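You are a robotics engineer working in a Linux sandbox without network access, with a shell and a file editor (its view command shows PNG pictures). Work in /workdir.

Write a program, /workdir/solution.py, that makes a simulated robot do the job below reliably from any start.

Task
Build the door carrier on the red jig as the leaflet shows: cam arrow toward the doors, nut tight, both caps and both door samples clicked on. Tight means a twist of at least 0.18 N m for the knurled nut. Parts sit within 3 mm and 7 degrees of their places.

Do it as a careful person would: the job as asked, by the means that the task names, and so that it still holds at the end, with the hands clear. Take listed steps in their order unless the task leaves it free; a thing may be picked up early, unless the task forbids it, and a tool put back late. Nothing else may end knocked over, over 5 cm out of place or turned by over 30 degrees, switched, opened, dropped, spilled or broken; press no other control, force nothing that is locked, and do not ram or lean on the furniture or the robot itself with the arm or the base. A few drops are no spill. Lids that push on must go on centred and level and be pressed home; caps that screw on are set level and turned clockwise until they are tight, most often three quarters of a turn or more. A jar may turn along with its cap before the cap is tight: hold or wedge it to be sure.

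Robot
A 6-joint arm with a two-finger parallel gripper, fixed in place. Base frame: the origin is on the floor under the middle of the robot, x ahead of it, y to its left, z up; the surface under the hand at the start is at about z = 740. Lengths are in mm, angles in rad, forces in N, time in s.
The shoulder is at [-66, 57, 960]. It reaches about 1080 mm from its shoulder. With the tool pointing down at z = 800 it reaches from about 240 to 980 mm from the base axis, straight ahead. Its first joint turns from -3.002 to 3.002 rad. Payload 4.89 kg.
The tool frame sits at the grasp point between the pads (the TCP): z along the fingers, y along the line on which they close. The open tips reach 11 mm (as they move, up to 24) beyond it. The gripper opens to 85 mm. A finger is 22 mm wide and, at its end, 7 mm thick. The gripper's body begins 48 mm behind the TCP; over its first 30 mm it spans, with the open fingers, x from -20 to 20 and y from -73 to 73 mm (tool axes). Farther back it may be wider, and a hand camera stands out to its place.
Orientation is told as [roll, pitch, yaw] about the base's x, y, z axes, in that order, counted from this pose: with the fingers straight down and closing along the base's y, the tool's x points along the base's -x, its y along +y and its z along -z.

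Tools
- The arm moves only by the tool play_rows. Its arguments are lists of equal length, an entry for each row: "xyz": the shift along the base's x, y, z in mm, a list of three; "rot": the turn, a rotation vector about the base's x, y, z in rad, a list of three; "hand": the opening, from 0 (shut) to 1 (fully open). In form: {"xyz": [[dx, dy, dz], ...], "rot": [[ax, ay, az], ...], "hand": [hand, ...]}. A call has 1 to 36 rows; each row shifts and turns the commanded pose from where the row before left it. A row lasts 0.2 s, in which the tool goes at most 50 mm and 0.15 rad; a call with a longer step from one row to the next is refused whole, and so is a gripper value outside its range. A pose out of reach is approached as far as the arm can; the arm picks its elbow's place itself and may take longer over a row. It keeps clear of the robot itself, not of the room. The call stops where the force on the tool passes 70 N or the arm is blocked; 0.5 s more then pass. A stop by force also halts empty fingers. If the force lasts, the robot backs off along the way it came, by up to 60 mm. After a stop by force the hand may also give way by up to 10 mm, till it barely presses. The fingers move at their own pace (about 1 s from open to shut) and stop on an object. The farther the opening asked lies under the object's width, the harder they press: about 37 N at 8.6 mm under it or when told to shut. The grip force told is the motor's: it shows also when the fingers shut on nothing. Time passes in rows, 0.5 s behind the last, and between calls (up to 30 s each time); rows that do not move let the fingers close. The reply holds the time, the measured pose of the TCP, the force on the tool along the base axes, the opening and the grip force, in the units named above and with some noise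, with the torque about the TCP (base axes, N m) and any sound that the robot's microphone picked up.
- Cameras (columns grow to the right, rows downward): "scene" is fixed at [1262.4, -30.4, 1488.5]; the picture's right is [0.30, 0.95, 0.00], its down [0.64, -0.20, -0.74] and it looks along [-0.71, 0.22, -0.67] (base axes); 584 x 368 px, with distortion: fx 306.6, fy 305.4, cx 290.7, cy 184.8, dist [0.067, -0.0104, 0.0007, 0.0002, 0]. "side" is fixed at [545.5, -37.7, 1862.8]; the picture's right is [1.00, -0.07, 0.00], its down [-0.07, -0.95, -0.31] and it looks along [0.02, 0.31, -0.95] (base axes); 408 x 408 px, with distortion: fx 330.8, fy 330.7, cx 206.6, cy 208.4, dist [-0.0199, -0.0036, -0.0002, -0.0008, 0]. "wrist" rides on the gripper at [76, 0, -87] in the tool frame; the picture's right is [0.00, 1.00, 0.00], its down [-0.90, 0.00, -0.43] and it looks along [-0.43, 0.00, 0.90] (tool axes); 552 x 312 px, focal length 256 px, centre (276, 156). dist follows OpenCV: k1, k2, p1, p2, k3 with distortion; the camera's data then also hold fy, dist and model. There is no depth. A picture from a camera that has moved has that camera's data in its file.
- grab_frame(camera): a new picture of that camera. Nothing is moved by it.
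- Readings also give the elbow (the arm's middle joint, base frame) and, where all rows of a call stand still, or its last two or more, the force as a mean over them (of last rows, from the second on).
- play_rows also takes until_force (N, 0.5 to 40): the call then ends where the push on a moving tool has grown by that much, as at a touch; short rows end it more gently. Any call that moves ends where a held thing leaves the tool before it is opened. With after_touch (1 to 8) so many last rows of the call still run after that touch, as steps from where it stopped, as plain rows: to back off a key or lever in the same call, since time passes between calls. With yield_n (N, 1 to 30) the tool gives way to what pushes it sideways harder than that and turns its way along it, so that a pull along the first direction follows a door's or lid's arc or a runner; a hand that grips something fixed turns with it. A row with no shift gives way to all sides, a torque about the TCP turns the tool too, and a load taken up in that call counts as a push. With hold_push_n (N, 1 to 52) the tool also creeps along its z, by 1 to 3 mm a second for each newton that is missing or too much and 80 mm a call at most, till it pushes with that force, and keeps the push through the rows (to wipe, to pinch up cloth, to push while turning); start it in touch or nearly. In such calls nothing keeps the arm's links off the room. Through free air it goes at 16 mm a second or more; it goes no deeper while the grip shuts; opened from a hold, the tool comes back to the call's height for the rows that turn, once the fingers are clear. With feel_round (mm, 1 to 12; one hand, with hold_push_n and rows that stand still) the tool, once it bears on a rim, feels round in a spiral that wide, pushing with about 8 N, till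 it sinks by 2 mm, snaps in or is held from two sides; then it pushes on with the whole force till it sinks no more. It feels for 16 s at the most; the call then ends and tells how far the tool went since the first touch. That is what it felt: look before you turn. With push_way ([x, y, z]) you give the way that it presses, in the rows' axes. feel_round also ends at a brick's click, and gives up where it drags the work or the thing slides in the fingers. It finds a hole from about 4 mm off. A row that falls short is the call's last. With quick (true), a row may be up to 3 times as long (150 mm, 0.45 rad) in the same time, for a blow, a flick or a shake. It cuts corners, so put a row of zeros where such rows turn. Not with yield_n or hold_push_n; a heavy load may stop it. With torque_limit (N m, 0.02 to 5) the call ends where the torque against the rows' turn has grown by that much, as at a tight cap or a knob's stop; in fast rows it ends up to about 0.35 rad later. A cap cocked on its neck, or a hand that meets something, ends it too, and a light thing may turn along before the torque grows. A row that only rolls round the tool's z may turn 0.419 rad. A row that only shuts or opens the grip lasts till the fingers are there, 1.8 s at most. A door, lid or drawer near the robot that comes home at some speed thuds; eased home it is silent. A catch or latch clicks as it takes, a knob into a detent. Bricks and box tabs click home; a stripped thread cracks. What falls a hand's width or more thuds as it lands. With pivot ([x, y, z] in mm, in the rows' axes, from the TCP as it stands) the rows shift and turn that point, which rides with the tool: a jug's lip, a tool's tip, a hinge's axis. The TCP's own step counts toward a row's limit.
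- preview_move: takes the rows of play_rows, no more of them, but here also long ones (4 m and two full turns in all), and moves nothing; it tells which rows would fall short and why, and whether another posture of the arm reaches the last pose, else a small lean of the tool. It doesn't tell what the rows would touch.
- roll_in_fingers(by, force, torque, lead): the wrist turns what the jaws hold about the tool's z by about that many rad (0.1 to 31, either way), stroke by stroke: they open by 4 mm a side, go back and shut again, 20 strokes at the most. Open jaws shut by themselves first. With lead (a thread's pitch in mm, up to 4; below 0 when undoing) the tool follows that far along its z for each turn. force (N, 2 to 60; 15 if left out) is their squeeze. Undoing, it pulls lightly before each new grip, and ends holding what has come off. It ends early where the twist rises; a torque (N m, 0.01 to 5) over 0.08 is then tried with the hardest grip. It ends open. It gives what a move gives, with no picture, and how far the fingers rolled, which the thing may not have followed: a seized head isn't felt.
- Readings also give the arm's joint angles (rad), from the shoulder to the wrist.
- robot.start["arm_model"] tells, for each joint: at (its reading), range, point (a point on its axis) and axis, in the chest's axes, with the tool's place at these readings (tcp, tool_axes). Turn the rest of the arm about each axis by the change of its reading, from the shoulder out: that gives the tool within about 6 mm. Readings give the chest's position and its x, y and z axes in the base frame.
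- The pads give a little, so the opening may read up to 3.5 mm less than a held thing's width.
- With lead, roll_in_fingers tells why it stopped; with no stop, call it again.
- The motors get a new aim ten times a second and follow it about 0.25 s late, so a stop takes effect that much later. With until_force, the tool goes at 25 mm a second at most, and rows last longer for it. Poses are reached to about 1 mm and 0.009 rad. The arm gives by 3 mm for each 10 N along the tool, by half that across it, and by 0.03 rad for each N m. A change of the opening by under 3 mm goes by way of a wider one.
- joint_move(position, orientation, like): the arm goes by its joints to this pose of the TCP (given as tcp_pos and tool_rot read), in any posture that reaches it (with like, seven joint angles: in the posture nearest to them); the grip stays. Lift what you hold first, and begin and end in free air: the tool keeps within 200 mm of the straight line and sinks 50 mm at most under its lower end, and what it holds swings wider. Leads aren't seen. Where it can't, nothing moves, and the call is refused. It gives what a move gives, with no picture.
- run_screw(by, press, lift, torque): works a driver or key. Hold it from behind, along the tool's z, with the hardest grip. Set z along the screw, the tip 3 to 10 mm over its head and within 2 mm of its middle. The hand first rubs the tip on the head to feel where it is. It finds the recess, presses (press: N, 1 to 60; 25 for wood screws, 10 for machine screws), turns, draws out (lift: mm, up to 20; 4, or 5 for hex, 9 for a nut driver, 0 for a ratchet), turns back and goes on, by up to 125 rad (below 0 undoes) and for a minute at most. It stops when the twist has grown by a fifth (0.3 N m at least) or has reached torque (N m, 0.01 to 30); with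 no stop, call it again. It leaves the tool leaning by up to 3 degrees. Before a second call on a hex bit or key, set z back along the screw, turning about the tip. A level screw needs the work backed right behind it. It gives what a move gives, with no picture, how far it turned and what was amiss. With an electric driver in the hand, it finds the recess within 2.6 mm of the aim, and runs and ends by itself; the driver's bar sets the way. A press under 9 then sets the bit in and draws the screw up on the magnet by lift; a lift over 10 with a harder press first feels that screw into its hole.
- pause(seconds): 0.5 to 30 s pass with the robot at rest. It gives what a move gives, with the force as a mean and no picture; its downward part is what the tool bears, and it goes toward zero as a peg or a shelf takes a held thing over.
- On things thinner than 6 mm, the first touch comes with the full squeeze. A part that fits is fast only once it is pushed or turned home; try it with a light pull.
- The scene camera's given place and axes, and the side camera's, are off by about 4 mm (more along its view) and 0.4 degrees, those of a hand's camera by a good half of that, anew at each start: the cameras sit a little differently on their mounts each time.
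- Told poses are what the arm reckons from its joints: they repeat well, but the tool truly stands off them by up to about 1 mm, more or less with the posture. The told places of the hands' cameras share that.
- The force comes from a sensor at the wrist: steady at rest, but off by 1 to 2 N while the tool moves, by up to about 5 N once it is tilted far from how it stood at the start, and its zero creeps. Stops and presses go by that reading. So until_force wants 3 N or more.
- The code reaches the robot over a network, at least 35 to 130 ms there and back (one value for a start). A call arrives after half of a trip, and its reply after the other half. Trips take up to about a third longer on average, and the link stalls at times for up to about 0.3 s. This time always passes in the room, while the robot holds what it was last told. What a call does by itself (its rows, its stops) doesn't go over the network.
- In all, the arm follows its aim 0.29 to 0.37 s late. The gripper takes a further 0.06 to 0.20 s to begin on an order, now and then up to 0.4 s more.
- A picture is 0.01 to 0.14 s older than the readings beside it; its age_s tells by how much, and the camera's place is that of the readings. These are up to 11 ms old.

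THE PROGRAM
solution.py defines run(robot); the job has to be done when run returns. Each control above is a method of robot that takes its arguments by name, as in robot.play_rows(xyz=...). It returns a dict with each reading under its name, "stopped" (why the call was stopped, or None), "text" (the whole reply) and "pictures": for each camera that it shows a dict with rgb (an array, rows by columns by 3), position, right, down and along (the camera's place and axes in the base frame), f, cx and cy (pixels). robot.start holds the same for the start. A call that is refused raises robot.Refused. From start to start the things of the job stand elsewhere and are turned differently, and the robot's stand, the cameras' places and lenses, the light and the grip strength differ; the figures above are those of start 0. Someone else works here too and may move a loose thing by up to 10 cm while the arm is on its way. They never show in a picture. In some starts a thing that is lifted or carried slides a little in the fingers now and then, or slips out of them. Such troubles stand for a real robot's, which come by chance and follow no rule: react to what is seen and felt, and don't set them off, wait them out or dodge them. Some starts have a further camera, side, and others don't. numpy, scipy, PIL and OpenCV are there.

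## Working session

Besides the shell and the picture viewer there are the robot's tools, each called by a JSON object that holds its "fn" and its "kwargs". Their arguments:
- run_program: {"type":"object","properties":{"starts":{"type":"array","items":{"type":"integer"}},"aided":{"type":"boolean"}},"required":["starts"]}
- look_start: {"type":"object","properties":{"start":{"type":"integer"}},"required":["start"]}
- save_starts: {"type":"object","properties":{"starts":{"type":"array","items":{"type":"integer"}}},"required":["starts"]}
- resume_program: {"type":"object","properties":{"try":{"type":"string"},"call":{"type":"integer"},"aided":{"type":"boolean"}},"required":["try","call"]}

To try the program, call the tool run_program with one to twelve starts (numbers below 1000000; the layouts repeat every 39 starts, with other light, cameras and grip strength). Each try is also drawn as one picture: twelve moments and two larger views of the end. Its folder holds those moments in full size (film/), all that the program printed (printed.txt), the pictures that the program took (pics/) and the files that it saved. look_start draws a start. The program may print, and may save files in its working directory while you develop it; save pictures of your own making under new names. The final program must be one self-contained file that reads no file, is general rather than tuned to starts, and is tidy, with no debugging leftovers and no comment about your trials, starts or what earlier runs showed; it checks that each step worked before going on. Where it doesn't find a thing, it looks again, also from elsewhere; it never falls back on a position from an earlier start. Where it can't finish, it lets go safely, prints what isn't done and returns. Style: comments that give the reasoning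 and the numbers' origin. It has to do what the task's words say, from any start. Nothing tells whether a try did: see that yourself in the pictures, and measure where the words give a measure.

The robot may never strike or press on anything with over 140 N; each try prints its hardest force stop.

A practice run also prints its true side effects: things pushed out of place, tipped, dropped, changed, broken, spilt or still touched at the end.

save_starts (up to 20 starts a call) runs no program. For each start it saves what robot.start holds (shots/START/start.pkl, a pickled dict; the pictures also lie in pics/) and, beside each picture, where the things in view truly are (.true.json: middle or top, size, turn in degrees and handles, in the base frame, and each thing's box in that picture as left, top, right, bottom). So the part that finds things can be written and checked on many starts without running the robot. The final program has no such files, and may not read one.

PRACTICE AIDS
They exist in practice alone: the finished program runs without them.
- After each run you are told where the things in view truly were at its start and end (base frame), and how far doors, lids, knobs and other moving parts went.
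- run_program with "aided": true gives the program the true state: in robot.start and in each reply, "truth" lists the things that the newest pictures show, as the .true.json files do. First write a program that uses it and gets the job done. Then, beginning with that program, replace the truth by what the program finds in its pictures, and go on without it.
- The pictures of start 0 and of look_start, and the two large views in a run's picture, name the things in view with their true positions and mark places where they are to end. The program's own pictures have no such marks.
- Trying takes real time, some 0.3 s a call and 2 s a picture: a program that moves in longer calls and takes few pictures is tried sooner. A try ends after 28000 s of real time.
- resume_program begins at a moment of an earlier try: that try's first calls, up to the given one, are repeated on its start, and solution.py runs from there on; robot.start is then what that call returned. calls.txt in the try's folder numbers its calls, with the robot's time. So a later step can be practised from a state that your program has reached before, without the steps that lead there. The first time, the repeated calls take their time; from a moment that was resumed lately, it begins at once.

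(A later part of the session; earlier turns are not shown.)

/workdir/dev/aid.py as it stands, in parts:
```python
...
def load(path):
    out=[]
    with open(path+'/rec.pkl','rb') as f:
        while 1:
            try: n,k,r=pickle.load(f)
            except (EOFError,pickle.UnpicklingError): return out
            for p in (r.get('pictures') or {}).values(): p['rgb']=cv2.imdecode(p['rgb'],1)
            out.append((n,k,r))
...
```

{"fn": "run_program", "kwargs": {"starts": [21,6,8,4], "aided": true}}

```text
start 21: the program ran to its end; ended at 830 s after 316 calls; force stops 0; side effects: none; picture: runs/018_start21/film.png
truly, at the start (base frame, mm): carrier jig middle [622.0, 354.0, 809.0], turned -45.0 degrees; carrier arm middle [372.0, 434.0, 791.0], turned -137.0 degrees; damper middle [202.0, 617.0, 749.0], turned -36.0 degrees; pivot bush middle [620.0, 673.0, 744.0], turned -117.0 degrees; left door holder middle [218.0, 502.0, 765.0], turned 133.0 degrees; carrier arm middle [716.0, 120.0, 791.0], turned -136.0 degrees; damper middle [809.0, 127.0, 761.0], turned -138.0 degrees; pivot bush middle [561.0, 188.0, 744.0], turned 104.0 degrees; right door holder middle [775.0, -38.0, 765.0], turned 134.0 degrees; cam middle [412.0, 276.0, 746.0], turned -148.0 degrees; pivot cap middle [218.0, 427.0, 759.0], turned -52.0 degrees; door sample middle [379.0, 621.0, 802.0], turned -137.0 degrees; pivot cap middle [861.0, -48.0, 747.0], turned -78.0 degrees; door sample middle [903.0, 116.0, 802.0], turned 44.0 degrees; knurled nut middle [842.0, 21.0, 759.0], turned -122.0 degrees; parts board middle [345.0, 518.0, 762.0], turned -47.0 degrees
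truly, at the end (base frame, mm): carrier jig middle [622.0, 354.0, 809.0], turned -45.0 degrees; carrier arm middle [526.0, 390.0, 847.0], turned 180.0 degrees; damper middle [661.0, 449.0, 849.0], turned 135.0 degrees; left door holder middle [443.0, 369.0, 852.0], turned 2.0 degrees; carrier arm middle [658.0, 258.0, 847.0], turned -90.0 degrees; damper middle [717.0, 393.0, 849.0], turned -45.0 degrees; pivot bush middle [659.0, 168.0, 835.0], turned 150.0 degrees; right door holder middle [637.0, 174.0, 852.0], turned -90.0 degrees; cam middle [653.0, 385.0, 859.0], turned -45.0 degrees; pivot cap middle [436.0, 390.0, 874.0], turned -31.0 degrees; door sample middle [439.0, 312.0, 814.0], turned 2.0 degrees; pivot cap middle [658.0, 168.0, 874.0], turned -18.0 degrees; door sample middle [580.0, 167.0, 814.0], turned -90.0 degrees; knurled nut middle [657.0, 389.0, 872.0], turned -157.0 degrees; parts board middle [345.0, 518.0, 762.0], turned -47.0 degrees
The door carrier is built.
cpu 63

start 6: the program ran to its end; ended at 626 s after 196 calls; force stops 0; side effects: none; picture: runs/018_start6/film.png
truly, at the start (base frame, mm): carrier jig middle [552.0, 425.0, 809.0], turned -45.0 degrees; carrier arm middle [312.0, 504.0, 791.0], turned -133.0 degrees; damper middle [116.0, 674.0, 749.0], turned 111.0 degrees; pivot bush middle [217.0, 770.0, 744.0], turned 122.0 degrees; left door holder middle [153.0, 561.0, 765.0], turned 137.0 degrees; carrier arm middle [659.0, 198.0, 791.0], turned -138.0 degrees; damper middle [519.0, 93.0, 749.0], turned 155.0 degrees; pivot bush middle [739.0, 301.0, 756.0], turned -157.0 degrees; right door holder middle [711.0, 38.0, 765.0], turned 132.0 degrees; cam middle [402.0, 668.0, 758.0],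 turned -48.0 degrees; pivot cap middle [410.0, 363.0, 747.0], turned 81.0 degrees; door sample middle [306.0, 691.0, 802.0], turned -133.0 degrees; pivot cap middle [633.0, 79.0, 759.0], turned -103.0 degrees; door sample middle [846.0, 187.0, 802.0], turned 42.0 degrees; knurled nut middle [821.0, 13.0, 747.0], turned -38.0 degrees; parts board middle [279.0, 586.0, 762.0], turned -43.0 degrees
truly, at the end (base frame, mm): carrier jig middle [552.0, 425.0, 809.0], turned -45.0 degrees; carrier arm middle [455.0, 460.0, 847.0], turned -180.0 degrees; damper middle [591.0, 519.0, 849.0], turned 135.0 degrees; pivot bush middle [217.0, 770.0, 744.0], turned 122.0 degrees; left door holder middle [153.0, 561.0, 765.0], turned 137.0 degrees; carrier arm middle [587.0, 328.0, 847.0], turned -90.0 degrees; damper middle [647.0, 463.0, 849.0], turned -45.0 degrees; pivot bush middle [739.0, 301.0, 756.0], turned -157.0 degrees; right door holder middle [711.0, 38.0, 765.0], turned 132.0 degrees; cam middle [582.0, 455.0, 859.0], turned -45.0 degrees; pivot cap middle [410.0, 363.0, 747.0], turned 81.0 degrees; door sample middle [306.0, 691.0, 802.0], turned -133.0 degrees; pivot cap middle [633.0, 79.0, 759.0], turned -103.0 degrees; door sample middle [846.0, 187.0, 802.0], turned 42.0 degrees; knurled nut middle [587.0, 460.0, 872.0], turned -76.0 degrees; leaflet middle [740.0, 652.0, 873.0], turned -51.0 degrees
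nut: the nut did not run down tight
nut: no grip takes the nut to its seat
nut: no grip takes the nut to its seat
nut: no grip takes the nut to its seat
nut: no grip takes the nut to its seat
nut: no grip takes the nut to its seat
nut: no grip takes the nut to its seat
nut: no grip takes the nut to its seat
Giving up: the nut did not work out in 8 attempts. Not done: nut, right bush, left bush, right holder, left holder, right cap, left cap, right door, left door.
cpu 78

start 8: the program ran to its end; ended at 1017 s after 338 calls; force stops 0; side effects: none; picture: runs/018_start8/film.png
truly, at the start (base frame, mm): carrier jig middle [552.0, 425.0, 809.0], turned -45.0 degrees; carrier arm middle [318.0, 516.0, 791.0], turned -136.0 degrees; damper middle [115.0, 654.0, 749.0], turned -2.0 degrees; pivot bush middle [286.0, 793.0, 744.0], turned -151.0 degrees; left door holder middle [162.0, 580.0, 765.0], turned 134.0 degrees; carrier arm middle [633.0, 183.0, 791.0], turned -136.0 degrees; damper middle [727.0, -41.0, 749.0], turned -77.0 degrees; pivot bush middle [820.0, 331.0, 744.0], turned -11.0 degrees; right door holder middle [692.0, 25.0, 765.0], turned 134.0 degrees; cam middle [190.0, 779.0, 746.0], turned -159.0 degrees; pivot cap middle [378.0, 762.0, 747.0], turned 40.0 degrees; door sample middle [320.0, 703.0, 802.0], turned -136.0 degrees; pivot cap middle [792.0, 267.0, 759.0], turned 32.0 degrees; door sample middle [820.0, 179.0, 802.0], turned 44.0 degrees; knurled nut middle [591.0, 55.0, 759.0], turned -44.0 degrees; parts board middle [715.0, 151.0, 762.0], turned -46.0 degrees
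truly, at the end (base frame, mm): carrier jig middle [552.0, 425.0, 809.0], turned -45.0 degrees; carrier arm middle [455.0, 460.0, 847.0], turned 180.0 degrees; damper middle [591.0, 519.0, 849.0], turned 135.0 degrees; pivot bush middle [286.0, 793.0, 744.0], turned -151.0 degrees; left door holder middle [223.0, 610.0, 765.0], turned 133.0 degrees; carrier arm middle [587.0, 328.0, 847.0], turned -90.0 degrees; damper middle [646.0, 463.0, 849.0], turned -45.0 degrees; pivot bush middle [820.0, 331.0, 744.0], turned -11.0 degrees; right door holder middle [692.0, 25.0, 765.0], turned 134.0 degrees; cam middle [582.0, 455.0, 859.0], turned -45.0 degrees; pivot cap middle [378.0, 762.0, 747.0], turned 40.0 degrees; door sample middle [320.0, 703.0, 802.0], turned -136.0 degrees; pivot cap middle [792.0, 267.0, 759.0], turned 32.0 degrees; door sample middle [820.0, 179.0, 802.0], turned 44.0 degrees; knurled nut middle [587.0, 460.0, 872.0], turned 68.0 degrees; leaflet middle [728.0, 639.0, 873.0], turned -59.0 degrees
truly, parts that move: brown mailer front wall turns from 90 (shut) to 0 (open) degrees: 0 at the start, 0 to 0 on the way, 0 at the end
left damper: the damper does not go in
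nut: the nut did not run down tight
nut: a nut is nowhere to be seen
nut: no grip takes the nut to its seat
nut: no grip takes the nut to its seat
nut: no grip takes the nut to its seat
nut: no grip takes the nut to its seat
nut: no grip takes the nut to its seat
nut: no grip takes the nut to its seat
Giving up: the nut did not work out in 8 attempts. Not done: nut, right bush, left bush, right holder, left holder, right cap, left cap, right door, left door.
cpu 115

start 4: the program ran to its end; ended at 898 s after 319 calls; force stops 0; side effects: none; picture: runs/018_start4/film.png
truly, at the start (base frame, mm): carrier jig middle [574.0, 401.0, 809.0], turned 47.0 degrees; carrier arm middle [377.0, 521.0, 791.0], turned -140.0 degrees; damper middle [324.0, 548.0, 761.0], turned -171.0 degrees; pivot bush middle [492.0, 574.0, 756.0], turned 22.0 degrees; left door holder middle [226.0, 597.0, 765.0], turned 130.0 degrees; carrier arm middle [723.0, 176.0, 791.0], turned -133.0 degrees; damper middle [722.0, 276.0, 749.0], turned 14.0 degrees; pivot bush middle [715.0, 23.0, 756.0], turned -72.0 degrees; right door holder middle [789.0, 22.0, 765.0], turned 137.0 degrees; cam middle [530.0, 663.0, 755.0], turned -164.0 degrees; pivot cap middle [211.0, 704.0, 747.0], turned -138.0 degrees; door sample middle [394.0, 707.0, 802.0], turned -140.0 degrees; pivot cap middle [950.0, 292.0, 747.0], turned 28.0 degrees; door sample middle [910.0, 182.0, 802.0], turned 47.0 degrees; knurled nut middle [910.0, 330.0, 747.0], turned 132.0 degrees; parts board middle [354.0, 606.0, 762.0], turned -50.0 degrees
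truly, at the end (base frame, mm): carrier jig middle [566.0, 409.0, 809.0], turned 47.0 degrees; carrier arm middle [533.0, 311.0, 847.0], turned -89.0 degrees; pivot bush middle [752.0, 449.0, 835.0], turned 69.0 degrees; left door holder middle [556.0, 227.0, 852.0], turned 91.0 degrees; carrier arm middle [662.0, 447.0, 847.0], turned 2.0 degrees; damper middle [471.0, 445.0, 849.0], turned -133.0 degrees; right door holder middle [746.0, 428.0, 852.0], turned 2.0 degrees; cam middle [535.0, 438.0, 859.0], turned 46.0 degrees; pivot cap middle [535.0, 220.0, 874.0], turned -167.0 degrees; door sample middle [613.0, 222.0, 814.0], turned 91.0 degrees; pivot cap middle [752.0, 450.0, 874.0], turned 53.0 degrees; door sample middle [755.0, 371.0, 814.0], turned 2.0 degrees; knurled nut middle [530.0, 443.0, 872.0], turned 63.0 degrees; parts board middle [806.0, 148.0, 762.0], turned -43.0 degrees
The door carrier is built.
cpu 75
```

```bash
cd /workdir; cat runs/018_start21/log.txt | cut -c1-170
```

```text
6 8/4   large jig 3 [658.0 390.4 740.0] -44.77
6 8/5   large leaflet 5 [829.9 380.1 740.0] -37.85
8 16/5   refit calibrate jig 0.76 872 [1.1 -1.7 -3.5 0.0 0.0 -0.1] truth[-1.5 1.1 3.3] t0
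10 19/5   refit calibrate jig 0.70 676 [1.7 -0.4 -3.3 0.0 0.0 -0.1] truth[-2.1 -0.2 3.0] t0
12 24/5   refit calibrate jig 0.75 755 [0.2 -0.0 -4.0 0.0 0.0 0.1] truth[-0.7 -0.5 3.7] t0
14 27/6   refit calibrate jig 0.72 800 [-0.5 -1.3 -3.4 0.0 0.0 0.0] truth[0.0 0.7 3.2] t0
14 27/9   large right board 7 [346.2 517.9 740.0] 132.68
14 27/11   large right board 7 [800.0 88.3 740.0] -45.80
16 41/12   refit survey left board 0.83 504 [-0.0 0.0 0.0 0.0 0.0 -0.0] 
16 41/13   refit survey arm 0.75 1017 [0.5 -0.4 0.0 0.0 0.0 0.0] truth[-1.2 -0.5 -0.2] t0
16 41/13   refit survey door 0.73 962 [0.2 -0.2 0.0 0.0 0.0 -0.0] truth[-0.9 -0.3 0.1] t90
16 41/13   refit survey left holder 0.51 969 [-1.9 1.4 0.0 0.0 0.0 0.4] truth[-0.2 0.1 -0.5] t90
18 47/13   refit survey right board 0.80 671 [-0.2 0.3 0.0 0.0 0.0 -0.0] 
18 47/13   refit survey arm 0.71 962 [-1.0 0.3 0.0 0.0 0.0 0.1] truth[-1.5 0.1 -0.2] t0
18 47/14   refit survey door 0.73 736 [-0.8 0.2 0.0 0.0 0.0 0.2] truth[-1.3 -0.4 0.1] t90
18 47/14   refit survey right holder 0.50 995 [-0.8 0.4 0.0 0.0 0.0 -0.0] truth[-1.8 0.0 -0.5] t90
18 47/14 ===== search for the parts
18 47/15   spot cam 9 [418.0 269.0 740.0] [1071.0 371.0 740.0]
20 53/17   locate cam 1 0.84 0.64 lead 1.90 level True tilt 0.00 [417.1 270.6 740.0] truth[-1.6 -0.2 0.0] t0
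22 56/18   locate cam 2 0.81 0.72 lead 1.82 level True tilt 0.00 [417.2 270.7 740.0] truth[-1.7 -0.3 0.0] t0
22 56/19   spot nut 9 [843.0 22.0 752.0] [210.0 424.0 740.0] [856.0 -41.0 740.0]
24 64/20   locate nut 1 0.75 0.59 lead 9.00 level True tilt 0.00 [843.3 20.6 752.0] truth[-1.3 0.4 -0.4] t0
26 67/22   locate nut 2 0.73 0.61 lead 9.00 level True tilt 0.00 [843.3 20.5 752.0] truth[-1.3 0.5 -0.4] t0
26 67/22   spot damper 9 [195.0 622.0 740.0] [818.0 133.0 752.0]
28 75/24   locate damper 1 0.69 0.67 lead 1.91 level True tilt 0.00 [197.3 622.1 740.0] truth[-0.5 -1.3 0.1] t0
30 79/26   locate damper 2 0.63 0.77 lead 2.15 level True tilt 0.00 [197.1 622.0 740.0] truth[-0.3 -1.2 0.1] t0
30 79/27   spot damper 9 [818.0 133.0 752.0]
32 87/28   locate damper 1 0.69 0.54 lead 1.76 level True tilt 0.00 [815.8 131.2 752.0] truth[-1.9 0.1 0.1] t0
34 91/31   locate damper 2 0.65 0.65 lead 1.86 level True tilt 0.00 [815.8 131.1 752.0] truth[-2.0 0.2 0.1] t0
34 91/32   spot bush 9 [562.0 187.0 740.0] [620.0 674.0 740.0]
36 97/33   locate bush 1 0.87 0.60 lead 2.78 level True tilt 0.00 [561.7 187.6 740.0] truth[-0.7 0.4 0.1] t0
38 100/34   locate bush 2 0.83 0.68 lead 2.57 level True tilt 0.00 [561.8 187.7 740.0] truth[-0.8 0.3 0.1] t0
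38 100/34   spot bush 9 [620.0 674.0 740.0]
40 107/35   locate bush 1 0.78 0.61 lead 2.47 level True tilt 0.00 [620.4 673.6 740.0] truth[-0.4 -0.6 0.1] t0
42 110/36   locate bush 2 0.77 0.70 lead 2.18 level True tilt 0.00 [620.7 673.4 740.0] truth[-0.7 -0.4 0.1] t0
42 110/37   spot cap 9 [217.0 426.0 752.0] [863.0 -48.0 740.0] [201.0 815.0 740.0] [30.0 645.0 740.0] [154.0 768.0 740.0]
44 117/38   locate cap 1 0.87 0.46 lead 1.65 level True tilt 0.00 [218.9 427.4 752.0] truth[-0.9 -0.4 0.1] t0
46 120/40   locate cap 2 0.84 0.50 lead 2.32 level True tilt 0.00 [218.8 427.3 752.0] truth[-0.8 -0.3 0.1] t0
46 120/41   spot cap 9 [863.0 -48.0 740.0] [201.0 815.0 740.0] [30.0 645.0 740.0] [154.0 768.0 740.0] [103.0 719.0 740.0]
48 128/42   locate cap 1 0.83 0.61 lead 2.81 level True tilt 0.00 [862.3 -48.0 740.0] truth[-1.3 -0.0 0.1] t0
50 131/43   locate cap 2 0.78 0.69 lead 2.26 level True tilt 0.00 [862.5 -48.1 740.0] truth[-1.5 0.1 0.1] t0
50 131/43 ===== right arm
50 131/45 PICK arm cost 0.50 lean [0.0 0.1] w 36.00 [90.0 0.0 4.5] open 49.00 to seat
53 141/45   refit pick arm 0.85 206 [0.4 0.6 -0.1 0.0 0.0 -0.0] truth[-1.9 -0.4 -0.1] t0
57 148/45   refit pick arm 0.84 72 [0.2 -0.1 0.5 0.3 -0.3 0.1] truth[-1.4 -0.9 0.0] t0
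58 152/45   held 36.00 [0.3 -0.2 -0.7 0.0 -0.1 -0.1]
61 157/45   refit check_grip arm 0.79 72 [-0.1 0.0 -0.2 0.1 -0.0 0.0] truth[-0.7 -1.3 0.7] t0
61 157/45   refit <genexpr> arm 0.86 72 [-0.1 0.2 -0.7 0.2 -0.0 0.0] truth[-0.6 -1.4 1.4] t0
61 157/45   refit <genexpr> arm 0.87 72 [-0.1 0.4 -0.7 0.2 -0.1 0.0] truth[-0.6 -1.7 1.3] t0
61 157/45   refit check_seat jig 0.81 201 [-0.3 0.6 0.0 -0.0 -0.0 0.1] truth[-0.8 -0.2 -0.1] t0
64 162/45   touch insert [0.0 0.0 -24.0] True [-0.7 1.4 -2.6]
65 162/45    ! play_rows None stopped in row 2: it sank and bears again, or is held from two sides; the commanded pose is now the measured o
65 169/45 INSERTED right arm True short -0.24 off [-2.1 -0.2 -0.2]  F [0.5 0.2 -1.5]
68 171/45   refit seated arm 0.80 175 [-0.2 0.3 -0.2 0.3 -0.1 0.1] truth[-0.8 -0.8 0.8] t0
68 171/45 >> right arm: on
68 171/45 ===== left arm
68 171/46 PICK arm cost 0.36 lean [0.0 0.1] w 36.00 [90.0 0.0 4.5] open 49.00 to seat
71 177/46   refit pick arm 0.82 200 [0.4 0.5 -0.3 0.0 0.0 -0.0] truth[-1.5 -1.0 0.1] t0
74 184/46   refit pick arm 0.87 71 [0.5 0.1 0.9 0.5 -0.6 0.1] truth[-1.4 -1.5 0.4] t0
75 187/46   held 36.00 [-0.7 -0.0 -1.3 0.0 -0.8 -0.2]
78 193/46   refit check_grip arm 0.82 70 [0.0 0.3 -0.2 0.0 0.0 -0.0] truth[-2.0 -0.5 0.9] t0
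78 193/46   refit <genexpr> arm 0.85 72 [-0.3 0.2 -1.7 0.1 0.6 -0.1] truth[-1.8 -0.5 1.5] t0
78 193/46   refit <genexpr> arm 0.83 72 [-1.0 0.3 -2.2 -0.2 0.7 -0.1] truth[-1.1 -0.6 1.8] t0
78 193/46   refit check_seat jig 0.80 198 [0.1 -0.3 0.2 -0.0 -0.0 -0.0] truth[-0.9 0.1 -0.3] t0
83 200/46   touch insert [0.0 0.0 -24.0] True [1.9 0.8 -1.6]
84 200/46    ! play_rows None stopped in row 2: it sank and bears again, or is held from two sides; the commanded pose is now the measured o
84 207/46 INSERTED left arm True short -1.95 off [-2.9 0.9 -2.0]  F [-0.4 0.5 1.4]
87 210/46   refit seated arm 0.77 172 [0.6 -0.3 -0.2 0.1 -0.4 -0.1] truth[-1.5 0.1 0.6] t0
87 210/46 >> left arm: on
87 210/46 ===== right damper
87 210/47 PICK damper cost 0.97 lean [0.0 0.1] w 14.00 [0.0 0.0 33.9] open 27.00 to seat
90 216/47   refit pick damper 0.74 116 [0.2 1.0 -0.1 0.0 0.0 -0.2] truth[-2.1 -0.8 0.2] t0
96 226/47   refit pick damper 0.57 85 [0.1 0.1 -0.1 -0.2 0.2 1.1] truth[-1.2 -0.9 1.2] t0
97 229/47   held 13.90 [0.7 -0.0 -0.8 0.0 0.1 -0.6]
100 236/48   refit check_grip damper 0.58 83 [0.4 -0.3 -0.2 -0.1 -0.1 0.0] truth[0.1 -0.9 0.6] t1
100 236/48   refit <genexpr> damper 0.59 85 [0.8 -0.9 -0.1 1.0 1.1 -0.1] truth[-0.6 -0.2 0.7] t1
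100 236/48   refit <genexpr> damper 0.59 82 [1.2 -1.4 1.0 -1.6 -1.1 -0.4] truth[-0.6 -0.0 -0.8] t1
100 236/48   refit check_seat jig 0.71 397 [0.0 -0.3 -0.4 -0.0 0.0 -0.1] truth[-0.9 0.3 0.1] t0
103 240/48   touch insert [0.0 0.0 -16.0] True [1.0 0.6 1.7]
104 240/48    ! play_rows None stopped in row 2: it sank and bears again, or is held from two sides; the commanded pose is now the measured o
104 244/48 INSERTED right damper True short 0.99 off [-1.4 -0.3 1.0]  F [0.8 1.1 1.5]
107 247/48   refit seated damper 0.63 100 [0.2 -0.5 0.0 0.1 -0.0 -0.3] truth[-1.2 0.4 0.1] t0
107 247/48 >> right damper: on
107 247/48 ===== left damper
107 247/48 PICK damper cost 0.85 lean [0.0 0.1] w 14.00 [0.0 0.0 33.9] open 27.00 to seat
110 254/48   refit pick damper 0.56 116 [-0.4 -0.1 -0.1 0.0 0.0 -0.5] truth[0.1 -1.0 0.2] t0
114 261/48   refit pick damper 0.62 82 [0.1 0.1 0.0 0.2 0.3 0.4] truth[0.2 -0.7 1.2] t0
115 265/48   held 13.90 [0.1 -0.1 -1.3 -0.1 -0.3 -0.6]
118 274/49   refit check_grip damper 0.60 82 [0.5 0.2 0.3 0.0 -0.0 -0.1] truth[-0.3 -0.0 0.2] t0
118 274/49   refit <genexpr> damper 0.65 81 [1.5 -0.9 -0.8 -0.7 -1.0 -0.3] truth[-1.1 1.0 1.4] t0
118 274/49   refit <genexpr> damper 0.68 81 [1.3 -0.7 -0.5 -0.7 -0.6 -0.5] truth[-1.0 0.8 1.1] t0
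118 274/49   refit check_seat jig 0.71 371 [0.3 -0.1 -0.0 0.0 0.0 0.1] truth[-1.2 0.5 0.1] t0
121 279/49   touch insert [0.0 0.0 -16.0] True [1.0 0.1 1.3]
121 279/49 INSERTED left damper True short 1.12 off [-0.5 0.3 1.1]  F [1.0 0.1 1.3]
124 282/49   refit seated damper 0.67 98 [-0.3 -0.3 -0.2 0.0 -0.0 0.4] truth[-0.9 0.5 0.4] t0
124 282/49 >> left damper: on
124 282/49 ===== cam
124 282/49 PICK cam cost 0.77 lean [0.0 0.1] w 56.00 [0.0 0.0 22.2] open 69.00 to seat
127 287/49   refit pick cam 0.85 205 [-0.0 -0.1 -0.0 0.0 0.0 0.2] truth[-1.7 -0.2 0.0] t0
133 297/49   refit pick cam 0.80 194 [0.4 0.4 0.0 0.1 -0.0 0.6] truth[-0.8 0.1 -0.0] t0
134 300/49   held 55.80 [0.3 0.5 -0.4 0.2 0.2 -0.4]
137 307/50   refit check_grip cam 0.74 196 [0.7 -0.2 0.2 -0.0 -0.0 -0.0] truth[-1.1 -1.0 0.3] t0
137 307/50   refit <genexpr> cam 0.73 203 [0.7 -0.2 0.2 -0.3 0.1 0.1] truth[-1.1 -1.1 0.2] t0
137 307/50   refit <genexpr> cam 0.73 204 [0.7 -0.3 0.3 -0.3 0.2 -0.1] truth[-1.1 -1.0 0.1] t0
137 307/50   refit check_seat jig 0.69 178 [0.1 0.4 -0.1 -0.0 -0.0 0.0] truth[-1.4 0.1 0.2] t0
140 313/50   touch insert [0.1 0.1 -33.0] True [-0.1 1.1 -0.9]
141 313/50    ! play_rows None stopped in row 2: it sank and bears again, or is held from two sides; the commanded pose is now the measured o
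141 323/50 INSERTED cam True short 0.40 off [0.4 -1.5 0.4]  F [0.7 0.0 0.4]
144 326/50   refit seated cam 0.77 197 [-0.3 0.1 0.3 0.0 -0.1 0.2] truth[-0.9 -0.1 0.2] t0
144 326/50 >> cam: on
144 326/50 ===== nut
144 326/50 PICK nut cost 0.50 lean [0.0 0.1] w 33.00 [0.0 0.0 25.8] open 46.00 to seat
147 332/50   refit pick nut 0.70 80 [-0.2 -0.1 -0.0 0.0 0.0 0.0] truth[-1.1 0.6 -0.3] t0
150 338/50   refit pick nut 0.68 73 [0.4 0.3 -0.0 0.0 -0.1 -0.0] truth[-0.6 -0.4 0.7] t0
151 342/50   held 34.00 [-0.1 0.0 -1.0 0.0 0.1 -0.1]
154 350/51   refit check_grip nut 0.67 73 [0.2 -0.1 0.1 -0.0 -0.0 -0.0] truth[-1.1 -0.3 1.1] t0
154 350/51   refit <genexpr> nut 0.68 73 [-0.0 -0.2 0.4 -0.2 0.2 0.0] truth[-0.9 -0.2 0.8] t0
154 350/51   refit <genexpr> nut 0.67 73 [-0.2 -0.4 0.5 -1.1 1.4 0.0] truth[-0.9 -0.1 0.7] t0
154 350/51   refit check_seat jig 0.69 253 [-0.1 -0.3 0.2 -0.0 -0.0 -0.2] truth[-1.2 0.3 0.0] t0
157 354/51   touch insert [0.0 0.0 -21.0] True [0.9 1.3 1.4]
157 354/51 INSERTED nut True short 9.20 off [-0.3 -0.1 9.2]  F [0.9 1.3 1.4]
160 486/51    ! roll_in_fingers None the twist at the wrist rose to the torque asked for
163 526/51   refit seated nut 0.72 81 [-0.2 -0.3 0.1 0.0 -0.0 -0.0] truth[-1.6 -0.0 -0.1] t0
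163 526/51 >> nut: on
163 526/51 ===== right bush
163 526/53 PICK bush cost 1.09 lean [0.0 0.0] w 26.00 [0.0 0.0 25.2] open 39.00 to seat
166 533/53   refit pick bush 0.79 75 [-0.2 0.2 -0.0 0.0 0.0 0.0] truth[-0.6 0.1 0.2] t0
169 539/53   refit pick bush 0.78 63 [0.2 -0.1 0.0 0.2 -0.2 0.0] truth[-1.1 -0.4 0.1] t0
170 543/53   held 25.80 [0.3 -0.2 1.0 0.0 -0.3 -0.2]
173 548/53   refit check_grip bush 0.68 63 [0.0 -0.1 -0.1 -0.0 -0.0 0.0] truth[-0.9 -0.1 0.3] t0
173 548/53   refit <genexpr> bush 0.67 63 [0.0 -0.3 -0.0 -2.0 -0.0 -0.0] truth[-0.9 0.0 0.3] t0
173 548/53   refit <genexpr> bush 0.68 63 [0.1 -0.5 0.1 -2.6 -0.0 -0.0] truth[-0.9 0.1 0.1] t0
173 548/53   refit check_seat jig 0.77 216 [-0.5 0.5 -0.1 0.0 -0.0 -0.0] truth[-0.7 -0.2 0.1] t0
173 548/53   refit check_seat arm 0.73 210 [0.5 0.3 0.1 -0.0 0.0 0.1] truth[-1.0 -1.0 0.0] t0
177 558/54   touch insert [-0.0 0.0 -53.0] True [0.5 0.9 1.4]
177 558/54 INSERTED right bush True short 0.65 off [0.1 -0.3 0.6]  F [0.5 0.9 1.4]
180 561/54   refit seated bush 0.78 52 [0.4 -0.4 0.1 0.0 0.0 0.0] truth[-1.7 -0.1 0.8] t0
180 561/54 >> right bush: on
180 561/54 ===== left bush
180 561/54 PICK bush cost 0.98 lean [0.0 0.0] w 26.00 [0.0 0.0 25.2] open 39.00 to seat
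183 568/54   refit pick bush 0.81 75 [-0.2 0.1 0.0 0.0 0.0 0.0] truth[-0.5 -0.6 0.1] t0
186 575/54   refit pick bush 0.75 63 [0.3 0.2 0.0 0.3 -0.0 0.0] truth[-0.2 -0.8 0.1] t0
187 578/54   held 25.80 [0.4 -0.3 -0.4 -0.1 -0.1 0.2]
190 585/54   refit check_grip bush 0.75 61 [0.3 0.1 0.2 0.0 -0.0 0.0] truth[-1.5 -0.4 0.6] t0
190 585/55   refit <genexpr> bush 0.76 62 [0.7 0.1 -0.2 0.1 1.4 0.0] truth[-1.9 -0.3 1.0] t0
190 585/55   refit <genexpr> bush 0.77 63 [0.8 0.3 -0.4 0.0 1.8 0.0] truth[-2.0 -0.5 1.2] t0
190 585/55   refit check_seat jig 0.78 226 [1.0 -0.2 0.2 -0.0 -0.0 0.1] truth[-1.7 0.1 -0.1] t0
190 585/55   refit check_seat arm 0.72 211 [-0.6 -0.1 -0.1 -0.0 0.0 0.2] truth[-2.0 0.2 -0.0] t0
195 596/55   touch insert [-0.0 0.0 -53.0] True [-0.2 0.9 1.6]
195 596/55 INSERTED left bush True short 0.14 off [0.9 -0.5 0.1]  F [-0.2 0.9 1.6]
198 599/55   refit seated bush 0.77 52 [-0.4 0.7 0.1 0.0 -0.0 -0.0] truth[-1.0 -0.0 0.8] t0
198 599/55 >> left bush: on
198 599/55 ===== right holder
198 599/55 PICK right holder cost 0.85 lean [0.0 0.0] w 44.80 [40.0 -6.5 25.8] open 57.80 to seat
201 607/55   refit pick right holder 0.60 368 [-0.9 -1.0 -0.2 0.0 0.0 0.2] truth[-0.9 0.9 -0.3] t90
206 616/55   refit pick right holder 0.63 328 [-0.3 -0.6 -0.8 0.5 -0.5 -0.5] truth[0.3 0.8 0.2] t90
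207 619/55   held 45.20 [-0.6 0.2 0.9 0.0 0.9 0.4]
210 627/56   refit check_grip right holder 0.65 339 [0.8 -0.4 0.3 -0.1 -0.1 0.1] truth[-2.0 0.2 0.5] t90
210 627/56   refit <genexpr> right holder 0.66 339 [1.3 -0.4 0.2 -0.1 -0.5 0.1] truth[-2.5 0.2 0.8] t90
210 627/56   refit <genexpr> right holder 0.66 339 [1.5 -0.5 0.1 -0.2 -0.6 0.1] truth[-2.6 0.3 0.9] t90
210 627/56   refit check_seat jig 0.76 343 [-0.7 0.1 -0.1 0.0 0.0 -0.0] truth[-1.0 0.0 0.1] t0
210 627/56   refit check_seat arm 0.80 169 [-0.2 0.6 0.1 -0.0 0.0 0.0] truth[-1.2 -1.5 -0.1] t0
215 637/56   touch insert [-0.0 0.0 -45.0] True [0.7 0.0 2.1]
215 637/56 INSERTED right holder True short -0.36 off [0.5 0.5 -0.4]  F [0.7 0.0 2.1]
218 639/56   refit seated right holder 0.66 363 [0.1 -0.8 -0.5 -0.0 -0.1 -0.1] truth[-2.3 0.4 0.6] t91
218 639/56 >> right holder: on
218 639/56 ===== left holder
218 639/57 PICK left holder cost 0.91 lean [0.0 0.0] w 44.80 [40.0 6.5 25.8] open 57.80 to seat
221 646/57   refit pick left holder 0.55 315 [0.1 0.8 0.1 0.0 0.0 -0.3] truth[-0.4 -0.6 -0.6] t90
225 654/57   refit pick left holder 0.52 294 [-0.3 -0.2 0.1 -0.3 0.2 -0.3] truth[-0.3 -0.3 0.4] t90
226 657/57   held 45.20 [0.4 0.2 1.0 0.1 0.0 0.6]
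229 664/57   refit check_grip left holder 0.48 293 [0.3 0.2 -0.3 -0.1 0.0 -0.0] truth[-0.5 -0.2 -0.2] t90
229 664/57   refit <genexpr> left holder 0.51 293 [0.2 -2.6 -3.6 -2.7 -0.1 -0.1] truth[-0.3 1.9 2.2] t90
229 664/57   refit <genexpr> left holder 0.51 293 [0.2 -2.7 -3.7 -3.0 -0.0 0.0] truth[-0.4 1.9 2.1] t90
229 664/57   refit check_seat jig 0.76 323 [0.1 -0.0 -0.1 0.0 0.0 0.0] truth[-1.1 0.0 0.1] t0
229 664/57   refit check_seat arm 0.65 243 [-0.0 -0.1 -0.1 0.0 -0.0 -0.1] truth[-1.3 0.1 0.3] t0
234 674/57   touch insert [-0.0 0.0 -45.0] True [-1.2 0.8 1.5]
234 674/57 INSERTED left holder True short 1.26 off [-0.4 -0.7 1.3]  F [-1.2 0.8 1.5]
237 677/58   refit seated left holder 0.58 295 [0.3 -0.5 -0.5 -0.0 0.0 0.8] truth[-0.9 0.4 1.0] t92
237 677/58 >> left holder: on
237 677/58 ===== right cap
237 677/58 PICK cap cost 0.55 lean [0.0 0.0] w 20.00 [0.0 0.0 26.2] open 33.00 to seat
240 685/58   refit pick cap 0.77 56 [-0.1 -0.0 -0.0 0.0 0.0 0.0] truth[-1.4 0.1 0.1] t0
246 694/59   refit pick cap 0.75 45 [0.0 -0.0 -0.1 -0.2 -0.2 -0.0] truth[-0.7 0.9 0.2] t0
247 698/59   held 19.70 [-0.4 0.1 0.3 -0.2 -0.4 -0.0]
250 704/59   refit check_grip cap 0.81 46 [0.3 0.0 0.2 -0.0 -0.0 -0.0] truth[-1.2 -0.2 -0.4] t1
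250 704/59   refit <genexpr> cap 0.82 46 [0.9 -0.0 -0.2 -0.0 -1.0 -0.0] truth[-1.6 -0.2 0.0] t1
250 704/59   refit <genexpr> cap 0.82 44 [0.9 -0.0 -0.2 -0.1 -1.2 -0.0] truth[-1.7 -0.2 0.1] t1
250 704/59   refit check_seat jig 0.75 319 [-0.4 -0.1 0.1 0.0 -0.0 -0.0] truth[-0.7 0.1 0.0] t0
250 704/59   refit check_seat arm 0.70 247 [0.1 -0.2 0.0 0.0 -0.0 -0.0] truth[-1.0 -1.2 -0.2] t0
255 709/59    ! play_rows snap stopped in row 9: the force on the tool changed by as much as was asked; the commanded pose now lies on the ro
255 711/59   touch insert [-0.0 0.0 -17.0] True [0.8 -2.0 1.6]
255 711/59 INSERTED right cap True short -0.27 off [0.8 -0.1 -0.3] snap F [0.8 -2.0 1.6]
258 715/59   refit seated cap 0.82 56 [0.2 -1.0 -0.0 0.0 -0.0 -0.0] truth[-1.6 0.3 0.3] t0
258 715/59 >> right cap: on
258 715/59 ===== left cap
258 715/59 PICK cap cost 0.52 lean [0.0 0.0] w 20.00 [0.0 0.0 26.2] open 33.00 to seat
261 721/59   refit pick cap 0.86 56 [0.3 0.2 -0.0 0.0 0.0 0.0] truth[-1.1 -0.5 0.1] t0
266 730/59   refit pick cap 0.70 46 [-0.0 0.0 -0.0 0.0 -0.0 0.0] truth[-1.1 -0.6 0.1] t0
267 733/59   held 19.70 [0.4 -0.0 1.0 0.2 -0.3 0.1]
270 739/60   refit check_grip cap 0.80 45 [0.2 -0.1 0.0 -0.0 -0.0 -0.0] truth[-1.3 -0.4 0.2] t0
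270 739/60   refit <genexpr> cap 0.82 45 [0.6 0.2 -0.6 0.1 -0.3 -0.0] truth[-1.7 -0.6 0.8] t0
270 739/60   refit <genexpr> cap 0.84 45 [0.8 0.1 -0.7 -0.1 -0.3 -0.0] truth[-1.9 -0.6 1.0] t0
270 739/60   refit check_seat jig 0.82 295 [1.0 0.2 0.3 -0.0 0.0 0.0] truth[-1.7 -0.0 -0.2] t0
270 739/60   refit check_seat arm 0.59 100 [-0.6 0.6 -0.0 -0.0 0.0 0.0] truth[-1.4 -0.5 -0.1] t0
275 743/60    ! play_rows snap stopped in row 9: the force on the tool changed by as much as was asked; the commanded pose now lies on the ro
275 746/60   touch insert [-0.0 0.0 -17.0] True [0.1 1.6 2.1]
275 746/60 INSERTED left cap True short 0.22 off [0.4 -0.0 0.2] snap F [0.1 1.6 2.1]
278 748/60   refit seated cap 0.79 56 [-0.1 0.0 -0.1 -0.0 0.0 0.0] truth[-0.7 -0.2 0.5] t0
278 748/60 >> left cap: on
278 748/60 ===== right door
278 748/61 PICK door cost 0.87 lean [15.0 15.0] w 17.80 [43.3 -8.9 101.8] open 30.80 to seat
281 756/61   refit pick door 0.74 179 [-0.1 -0.2 -0.2 0.0 -0.0 0.0] truth[-1.2 -0.3 0.3] t90
285 764/61   refit pick door 0.66 156 [0.0 0.2 0.2 -0.0 -0.0 -0.0] truth[-0.9 -0.8 0.1] t90
286 767/61   held 18.00 [0.3 -0.3 -0.8 0.2 -0.0 -0.1]
289 776/62   refit check_grip door 0.65 155 [0.8 0.5 0.0 -0.0 -0.1 -0.1] truth[-0.9 0.8 -0.2] t90
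289 776/62   refit <genexpr> door 0.65 153 [0.9 0.7 0.3 -0.1 -0.2 -0.3] truth[-0.8 0.6 -0.5] t90
289 776/62   refit <genexpr> door 0.68 155 [1.3 0.5 0.1 -0.2 -0.3 -0.1] truth[-1.1 0.8 -0.4] t90
289 776/62   refit check_seat jig 0.77 8 [0.9 0.1 0.0 0.0 -0.0 -0.0] truth[-2.6 -0.1 -0.2] t0
289 776/62   refit check_seat right holder 0.52 246 [-2.1 -0.3 -0.1 -0.0 0.0 0.2] truth[-1.9 0.7 -0.1] t91
293 781/62    ! play_rows snap stopped in row 17: the force on the tool changed by as much as was asked; the commanded pose now lies on the r
293 785/62   touch insert [34.0 0.2 0.0] True [-1.7 1.4 1.9]
293 785/62 INSERTED right door True short 1.88 off [0.9 -1.9 -0.2] snap F [-1.7 1.4 1.9]
296 788/62   refit seated door 0.73 149 [-1.4 -0.2 -0.4 0.1 -0.4 -0.0] truth[0.7 -0.0 0.5] t92
296 788/62 >> right door: on
296 788/62 ===== left door
296 788/62 PICK door cost 0.72 lean [0.0 0.0] w 17.80 [47.0 -8.9 102.3] open 30.80 to seat
299 796/62   refit pick door 0.81 214 [0.8 -0.0 0.0 0.0 0.0 -0.0] truth[-1.7 -0.2 0.1] t90
304 804/62   refit pick door 0.85 106 [0.3 -0.3 -0.1 -0.1 -0.1 0.1] truth[-1.3 -0.7 0.1] t90
305 808/62   held 18.00 [-0.9 -0.8 -1.0 0.4 -0.1 -0.1]
308 816/63   refit check_grip door 0.79 107 [0.6 -0.5 -0.2 -0.1 -0.1 0.0] truth[0.3 0.3 0.4] t90
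308 816/63   refit <genexpr> door 0.81 107 [1.3 -0.7 0.2 -0.2 -0.3 0.1] truth[-0.2 0.4 0.1] t90
308 816/63   refit <genexpr> door 0.82 106 [1.4 -0.6 0.3 -0.1 -0.2 0.1] truth[-0.3 0.3 -0.1] t90
308 816/63   refit check_seat jig 0.78 193 [-2.0 0.2 -0.3 -0.0 -0.0 0.1] truth[-0.7 -0.3 0.1] t0
308 816/63   refit check_seat left holder 0.58 196 [-1.4 0.5 0.2 -0.0 0.0 0.3] truth[0.8 -0.2 0.2] t92
312 820/63    ! play_rows snap 
312 825/63 INSERTED left door True short -1.24 off [0.9 1.2 1.3] snap F [1.2 -3.7 2.5]
315 828/63   refit seated door 0.72 205 [1.5 1.6 -0.4 1.0 0.1 1.0] truth[0.5 1.1 0.7] t92
315 828/63 >> left door: on
315 828/63 >> The door carrier is built.
```

```bash
cd /workdir; grep -n "===== nut" runs/018_start6/log.txt; sed -n '/===== nut/,$p' runs/018_start6/log.txt | head -40 | cut -c1-220; echo;  sed -n '/===== nut/,$p' runs/018_start8/log.txt | head -30 | cut -c1-220
```

```text
110:144 353/64 ===== nut
144 353/64 ===== nut
144 353/64 PICK nut cost 0.51 lean [0.0 0.1] w 33.00 [0.0 0.0 25.8] open 46.00 to seat
147 360/64   refit pick nut 0.66 80 [0.1 -0.2 0.0 0.0 0.0 0.0] truth[0.5 -0.9 -0.4] t0
151 368/64   refit pick nut 0.64 72 [0.0 0.6 0.0 0.1 -0.2 0.0] truth[0.4 -0.5 0.6] t0
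152 372/64   held 33.60 [0.4 0.4 -0.8 0.2 -0.2 -0.0]
155 380/65   refit check_grip nut 0.69 72 [-0.2 0.1 -0.0 0.0 0.0 -0.0] truth[-0.0 -0.8 0.5] t0
155 380/65   refit <genexpr> nut 0.67 70 [-0.3 0.0 0.2 0.1 -0.2 -0.0] truth[0.1 -0.7 0.3] t0
155 380/65   refit <genexpr> nut 0.68 72 [-0.7 0.1 0.5 0.0 0.1 0.0] truth[0.4 -0.8 -0.0] t0
155 380/65   refit check_seat jig 0.63 254 [-0.2 0.0 -0.2 0.0 0.0 -0.1] truth[1.3 0.3 -0.1] t0
158 385/65   touch insert [0.0 0.0 -21.0] True [-0.2 -1.0 0.9]
158 385/65 INSERTED nut True short 9.43 off [0.2 0.1 9.4]  F [-0.2 -1.0 0.9]
161 517/65    ! roll_in_fingers None the twist at the wrist rose to the torque asked for
163 556/65 >> nut: the nut did not run down tight
163 556/65 STOCK
166 560/66   large jig 1 [587.2 460.4 740.0] -45.03
166 560/66   refit refind jig 0.71 553 [0.8 -0.1 0.0 0.0 -0.0 0.1] truth[0.5 0.4 -0.1] t0
166 560/66   refit refind jig 0.72 541 [0.0 -0.1 0.0 0.0 0.0 0.0] truth[0.5 0.4 -0.2] t0
168 562/67   locate nut 1 None
168 562/67   spot nut 1
170 567/67   spot nut 1 [223.0 585.0 752.0]
172 571/68   locate nut 1 None
174 576/68   spot nut 1
176 580/68   spot nut 1 [838.0 474.0 740.0]
178 583/70   locate nut 1 0.38 0.33 lead 9.00 level False tilt 72.90 [865.1 478.7 753.8] truth[-273.5 -24.1 116.1] t0
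180 586/71   locate nut 2 0.26 0.36 lead 1.38 level False tilt 75.66 [862.0 476.0 752.7] truth[-270.6 -21.5 117.5] t0
182 595/71   spot nut 1 [1122.0 482.0 740.0] [866.0 799.0 740.0] [1059.0 560.0 740.0] [1097.0 521.0 740.0] [976.0 661.0 740.0]
184 601/72   locate nut 1 None
186 604/73   locate nut 1 None
188 609/73   spot nut 1
190 613/74   spot nut 1
192 617/74   spot nut 1 [672.0 853.0 740.0]
194 619/75   locate nut 1 0.50 0.49 lead 9.00 level False tilt 75.51 [646.3 852.8 755.0] truth[-64.0 -387.4 115.2] t0
194 619/76 >> nut: no grip takes the nut to its seat
194 619/76 STOCK
195 622/76 >> nut: no grip takes the nut to its seat
195 622/76 STOCK
195 622/77 >> nut: no grip takes the nut to its seat
195 622/77 STOCK
195 622/77 >> nut: no grip takes the nut to its seat
195 622/77 STOCK

185 485/61 ===== nut
185 485/61 PICK nut cost 0.51 lean [0.0 0.0] w 33.00 [0.0 0.0 25.8] open 46.00 to seat
188 492/61   refit pick nut 0.65 81 [0.0 -0.2 0.0 0.0 0.0 0.0] truth[0.3 0.8 -0.4] t0
194 502/61   refit pick nut 0.63 63 [0.2 -0.2 0.0 -0.1 0.0 -0.0] truth[-0.0 0.0 0.6] t0
195 505/61   held 32.70 [0.3 0.3 -0.5 -0.0 0.1 0.3]
198 513/62   refit check_grip nut 0.55 70 [-0.2 -0.3 -0.2 -0.0 0.0 0.0] truth[-0.2 -0.6 0.2] t0
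198 513/62   refit <genexpr> nut 0.61 68 [-0.6 -0.5 -0.2 -0.6 1.0 0.0] truth[0.2 -0.4 0.2] t0
198 513/62   refit <genexpr> nut 0.66 62 [-0.2 -0.8 -0.5 -0.6 0.2 -0.0] truth[-0.1 -0.2 0.5] t0
198 513/62   refit check_seat jig 0.68 254 [-0.5 -0.2 -0.3 0.0 0.0 -0.1] truth[1.1 1.4 -0.1] t0
201 518/62   touch insert [0.0 0.0 -21.0] True [0.6 -0.4 0.1]
201 518/62 INSERTED nut True short 8.79 off [-0.3 0.3 8.8]  F [0.6 -0.4 0.1]
204 651/62    ! roll_in_fingers None the twist at the wrist rose to the torque asked for
206 691/62 >> nut: the nut did not run down tight
206 691/62 STOCK
209 694/63   large jig 1 [587.0 458.8 740.0] -45.01
209 694/63   refit refind jig 0.73 539 [0.4 -0.6 0.0 0.0 0.0 0.1] truth[0.7 2.0 -0.1] t0
209 694/63   refit refind jig 0.73 542 [0.0 -0.1 0.0 0.0 0.0 -0.0] truth[0.7 2.0 -0.2] t0
211 697/63   locate nut 1 None
211 697/64   spot nut 1 [212.0 616.0 752.0]
213 701/64   locate nut 1 0.37 0.47 lead 1.02 level False tilt 77.82 [233.4 625.4 770.1] truth[348.6 -170.5 100.3] t0
215 704/66   locate nut 2 0.25 0.44 lead 1.05 level True tilt 90.00 [221.0 614.0 768.4] truth[360.7 -159.0 103.6] t0
217 712/66   spot nut 1 [708.0 90.0 752.0]
219 716/67   locate nut 1 None
221 720/67   spot nut 1
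223 724/68   spot nut 1
225 728/68   spot nut 1 [761.0 427.0 740.0] [795.0 445.0 740.0] [894.0 501.0 740.0]
227 734/70   locate nut 1 0.55 0.48 lead 9.00 level False tilt 84.74 [796.6 433.3 756.3] truth[-205.9 20.4 115.0] t0
229 737/71   locate nut 2 0.31 0.43 lead 1.21 level True tilt 90.00 [793.7 431.7 756.4] truth[-203.0 22.0 115.6] t0
231 742/73   locate nut 1 0.51 0.49 lead 9.00 level False tilt 75.87 [766.3 414.5 755.4] truth[-175.9 39.2 114.8] t0
233 746/74   locate nut 2 0.33 0.37 lead 1.80 level False tilt 16.85 [757.8 425.3 745.7] truth[-171.8 36.6 119.2] t0
```

```bash
cd /workdir; cat > dev/calls.py <<'E'
"""calls.py RUN first last: the recorded calls"""
import pickle,sys,numpy as np,glob
run=glob.glob('/workdir/runs/'+sys.argv[1]+'*')[0];a,b=map(int,sys.argv[2:4])
f=open(run+'/rec.pkl','rb');n=0
while n<=b:
    try: name,k,r=pickle.load(f)
    except EOFError: break
    if n>=a:
        if name=='grab_frame': print(n,name)
        else:
            kk={x:v for x,v in k.items() if x not in('xyz','rot','hand')}
            if 'xyz' in k: kk.update(rows=len(k['xyz']),sum=np.sum(k['xyz'],0).round(1).tolist(),hand=round(k['hand'][-1]*85,1))
            print(n,name,kk,'t',r.get('time'),r['tcp_pos'],r['tool_rot'],'F',r['contact_force'],'M',r['moment'],'o',r['opening'],r.get('heard') or '',(r['stopped'] or '')[:90])
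            if len(sys.argv)>4: print('     ',r['text'][:int(sys.argv[4])])
    n+=1
E
python dev/calls.py 018_start6 157 163 ; python dev/calls.py 018_start8 201 206;  python dev/calls.py 018_start21 157 162; python dev/calls.py 018_start6 161 161 900
```

```text
157 play_rows {'rows': 1, 'sum': [0.0, 2.0, 0.0], 'hand': 21.0} t 382.8 [586.7, 460.4, 908.2] [0.005, -0.002, 0.391] F [-0.4, -0.4, -0.6] M [0.05, -0.06, -0.01] o 33.6  
158 play_rows {'until_force': 7, 'rows': 11, 'sum': [0.0, 0.0, -21.0], 'hand': 21.0} t 384.8 [587.3, 459.9, 899.2] [0.005, -0.002, 0.391] F [-0.2, -1.0, 0.9] M [0.03, -0.05, -0.01] o 33.6  stopped in row 7: the force on the tool changed by as much as was asked; the commanded pos
159 roll_in_fingers {'by': 31, 'force': 15, 'torque': 0.25, 'lead': 1.5} t 451.7 [586.4, 459.6, 896.6] [0.009, -0.005, -2.056] F [-0.2, -0.4, 0.8] M [0.06, -0.04, -0.02] o 50.4  
160 roll_in_fingers {'by': 31, 'force': 15, 'torque': 0.25, 'lead': 1.5} t 516.9 [587.0, 459.9, 893.8] [-0.007, -0.011, -2.058] F [-1.3, -0.8, 1.0] M [0.09, -0.18, -0.01] o 50.4  
161 roll_in_fingers {'by': 31, 'force': 15, 'torque': 0.25, 'lead': 1.5} t 553.4 [587.0, 459.9, 893.2] [0.004, 0.012, 1.021] F [-0.5, -0.3, 0.0] M [0.04, -0.06, -0.02] o 49.1  the twist at the wrist rose to the torque asked for
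162 play_rows {'rows': 1, 'sum': [0.0, 0.0, 0.0], 'hand': 41.0} t 554.7 [587.0, 459.9, 893.3] [0.004, 0.012, 1.021] F [-0.5, -0.4, -0.1] M [0.06, -0.07, -0.02] o 41.2  
163 play_rows {'rows': 4, 'sum': [-0.0, -0.0, 45.0], 'hand': 41.0} t 556.2 [586.6, 459.6, 938.6] [0.004, 0.012, 1.021] F [-0.4, -0.5, 0.0] M [0.08, -0.04, -0.03] o 41.2  
201 play_rows {'until_force': 7, 'rows': 11, 'sum': [0.0, 0.0, -21.0], 'hand': 21.0} t 518.1 [587.1, 460.1, 899.2] [0.005, -0.005, 0.4] F [0.6, -0.4, 0.1] M [0.08, 0.13, 0.02] o 32.7  stopped in row 7: the force on the tool changed by as much as was asked; the commanded pos
202 roll_in_fingers {'by': 31, 'force': 15, 'torque': 0.25, 'lead': 1.5} t 586.1 [586.2, 459.5, 896.7] [-0.002, 0.018, -2.032] F [0.2, -0.5, 0.6] M [0.08, 0.03, -0.01] o 50.5  
203 roll_in_fingers {'by': 31, 'force': 15, 'torque': 0.25, 'lead': 1.5} t 651.1 [585.7, 459.1, 894.2] [0.014, 0.014, -2.038] F [0.8, -0.5, 0.7] M [0.08, 0.12, 0.01] o 50.5  
204 roll_in_fingers {'by': 31, 'force': 15, 'torque': 0.25, 'lead': 1.5} t 688.0 [586.2, 460.2, 893.6] [-0.009, -0.023, 0.965] F [0.6, -0.2, 0.4] M [0.04, 0.09, 0.02] o 49.1  the twist at the wrist rose to the torque asked for
205 play_rows {'rows': 1, 'sum': [0.0, 0.0, 0.0], 'hand': 41.0} t 689.1 [586.2, 460.2, 893.6] [-0.009, -0.023, 0.965] F [0.8, -0.5, 0.3] M [0.08, 0.12, 0.01] o 41.3  
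206 play_rows {'rows': 4, 'sum': [0.0, 0.0, 45.0], 'hand': 41.0} t 690.6 [585.8, 459.9, 938.6] [-0.009, -0.023, 0.965] F [0.2, 0.0, 0.3] M [0.02, 0.04, 0.0] o 41.3  
157 play_rows {'until_force': 7, 'rows': 11, 'sum': [0.0, 0.0, -21.0], 'hand': 21.0} t 354.3 [658.4, 389.4, 898.7] [0.005, -0.004, 0.393] F [0.9, 1.3, 1.4] M [-0.13, 0.13, 0.02] o 34.0  stopped in row 7: the force on the tool changed by as much as was asked; the commanded pos
158 roll_in_fingers {'by': 31, 'force': 15, 'torque': 0.25, 'lead': 1.5} t 421.7 [657.8, 388.9, 894.9] [-0.005, 0.007, -2.229] F [0.4, 1.7, 0.3] M [-0.23, 0.06, 0.0] o 51.3  
159 roll_in_fingers {'by': 31, 'force': 15, 'torque': 0.25, 'lead': 1.5} t 486.2 [657.3, 388.9, 891.5] [0.014, 0.004, -2.229] F [0.2, 0.9, 0.6] M [-0.13, 0.04, 0.0] o 51.3  
160 roll_in_fingers {'by': 31, 'force': 15, 'torque': 0.25, 'lead': 1.5} t 523.1 [657.7, 389.2, 890.3] [-0.007, 0.0, 0.663] F [-0.2, 1.7, 1.1] M [-0.25, -0.01, 0.01] o 51.3  the twist at the wrist rose to the torque asked for
161 play_rows {'rows': 1, 'sum': [0.0, 0.0, 0.0], 'hand': 41.0} t 524.2 [657.7, 389.2, 890.3] [-0.007, 0.0, 0.663] F [-0.2, 1.1, 1.2] M [-0.16, 0.0, 0.01] o 41.1  
162 play_rows {'rows': 4, 'sum': [-0.1, -0.1, 45.0], 'hand': 41.0} t 525.7 [657.6, 389.3, 935.3] [-0.007, -0.002, 0.663] F [0.5, 1.3, 0.4] M [-0.18, 0.09, -0.01] o 41.1  
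161 roll_in_fingers {'by': 31, 'force': 15, 'torque': 0.25, 'lead': 1.5} t 553.4 [587.0, 459.9, 893.2] [0.004, 0.012, 1.021] F [-0.5, -0.3, 0.0] M [0.04, -0.06, -0.02] o 49.1  the twist at the wrist rose to the torque asked for
      time: 553.4
tcp_pos: [587.0, 459.9, 893.2]
tool_rot: [0.004, 0.012, 1.021]
contact_force: [-0.5, -0.3, 0.0]
mean force: [-0.26, -0.13, 0.14]
moment: [0.04, -0.06, -0.02]
opening: 49.1
finger_force: 0.0
joint angles: [0.525, 0.597, 0.0, 1.436, 2.019, 1.574, -0.494]
elbow: [263.1, 126.1, 1312.1]
chest position: [-0.0, -0.1, 960.0]
chest axes: [[1.0, 0.0, 0.0], [0.0, 1.0, 0.0], [0.0, 0.0, 1.0]]
fingers rolled: 3.979
strokes: 4
stopped: the twist at the wrist rose to the torque asked for
```

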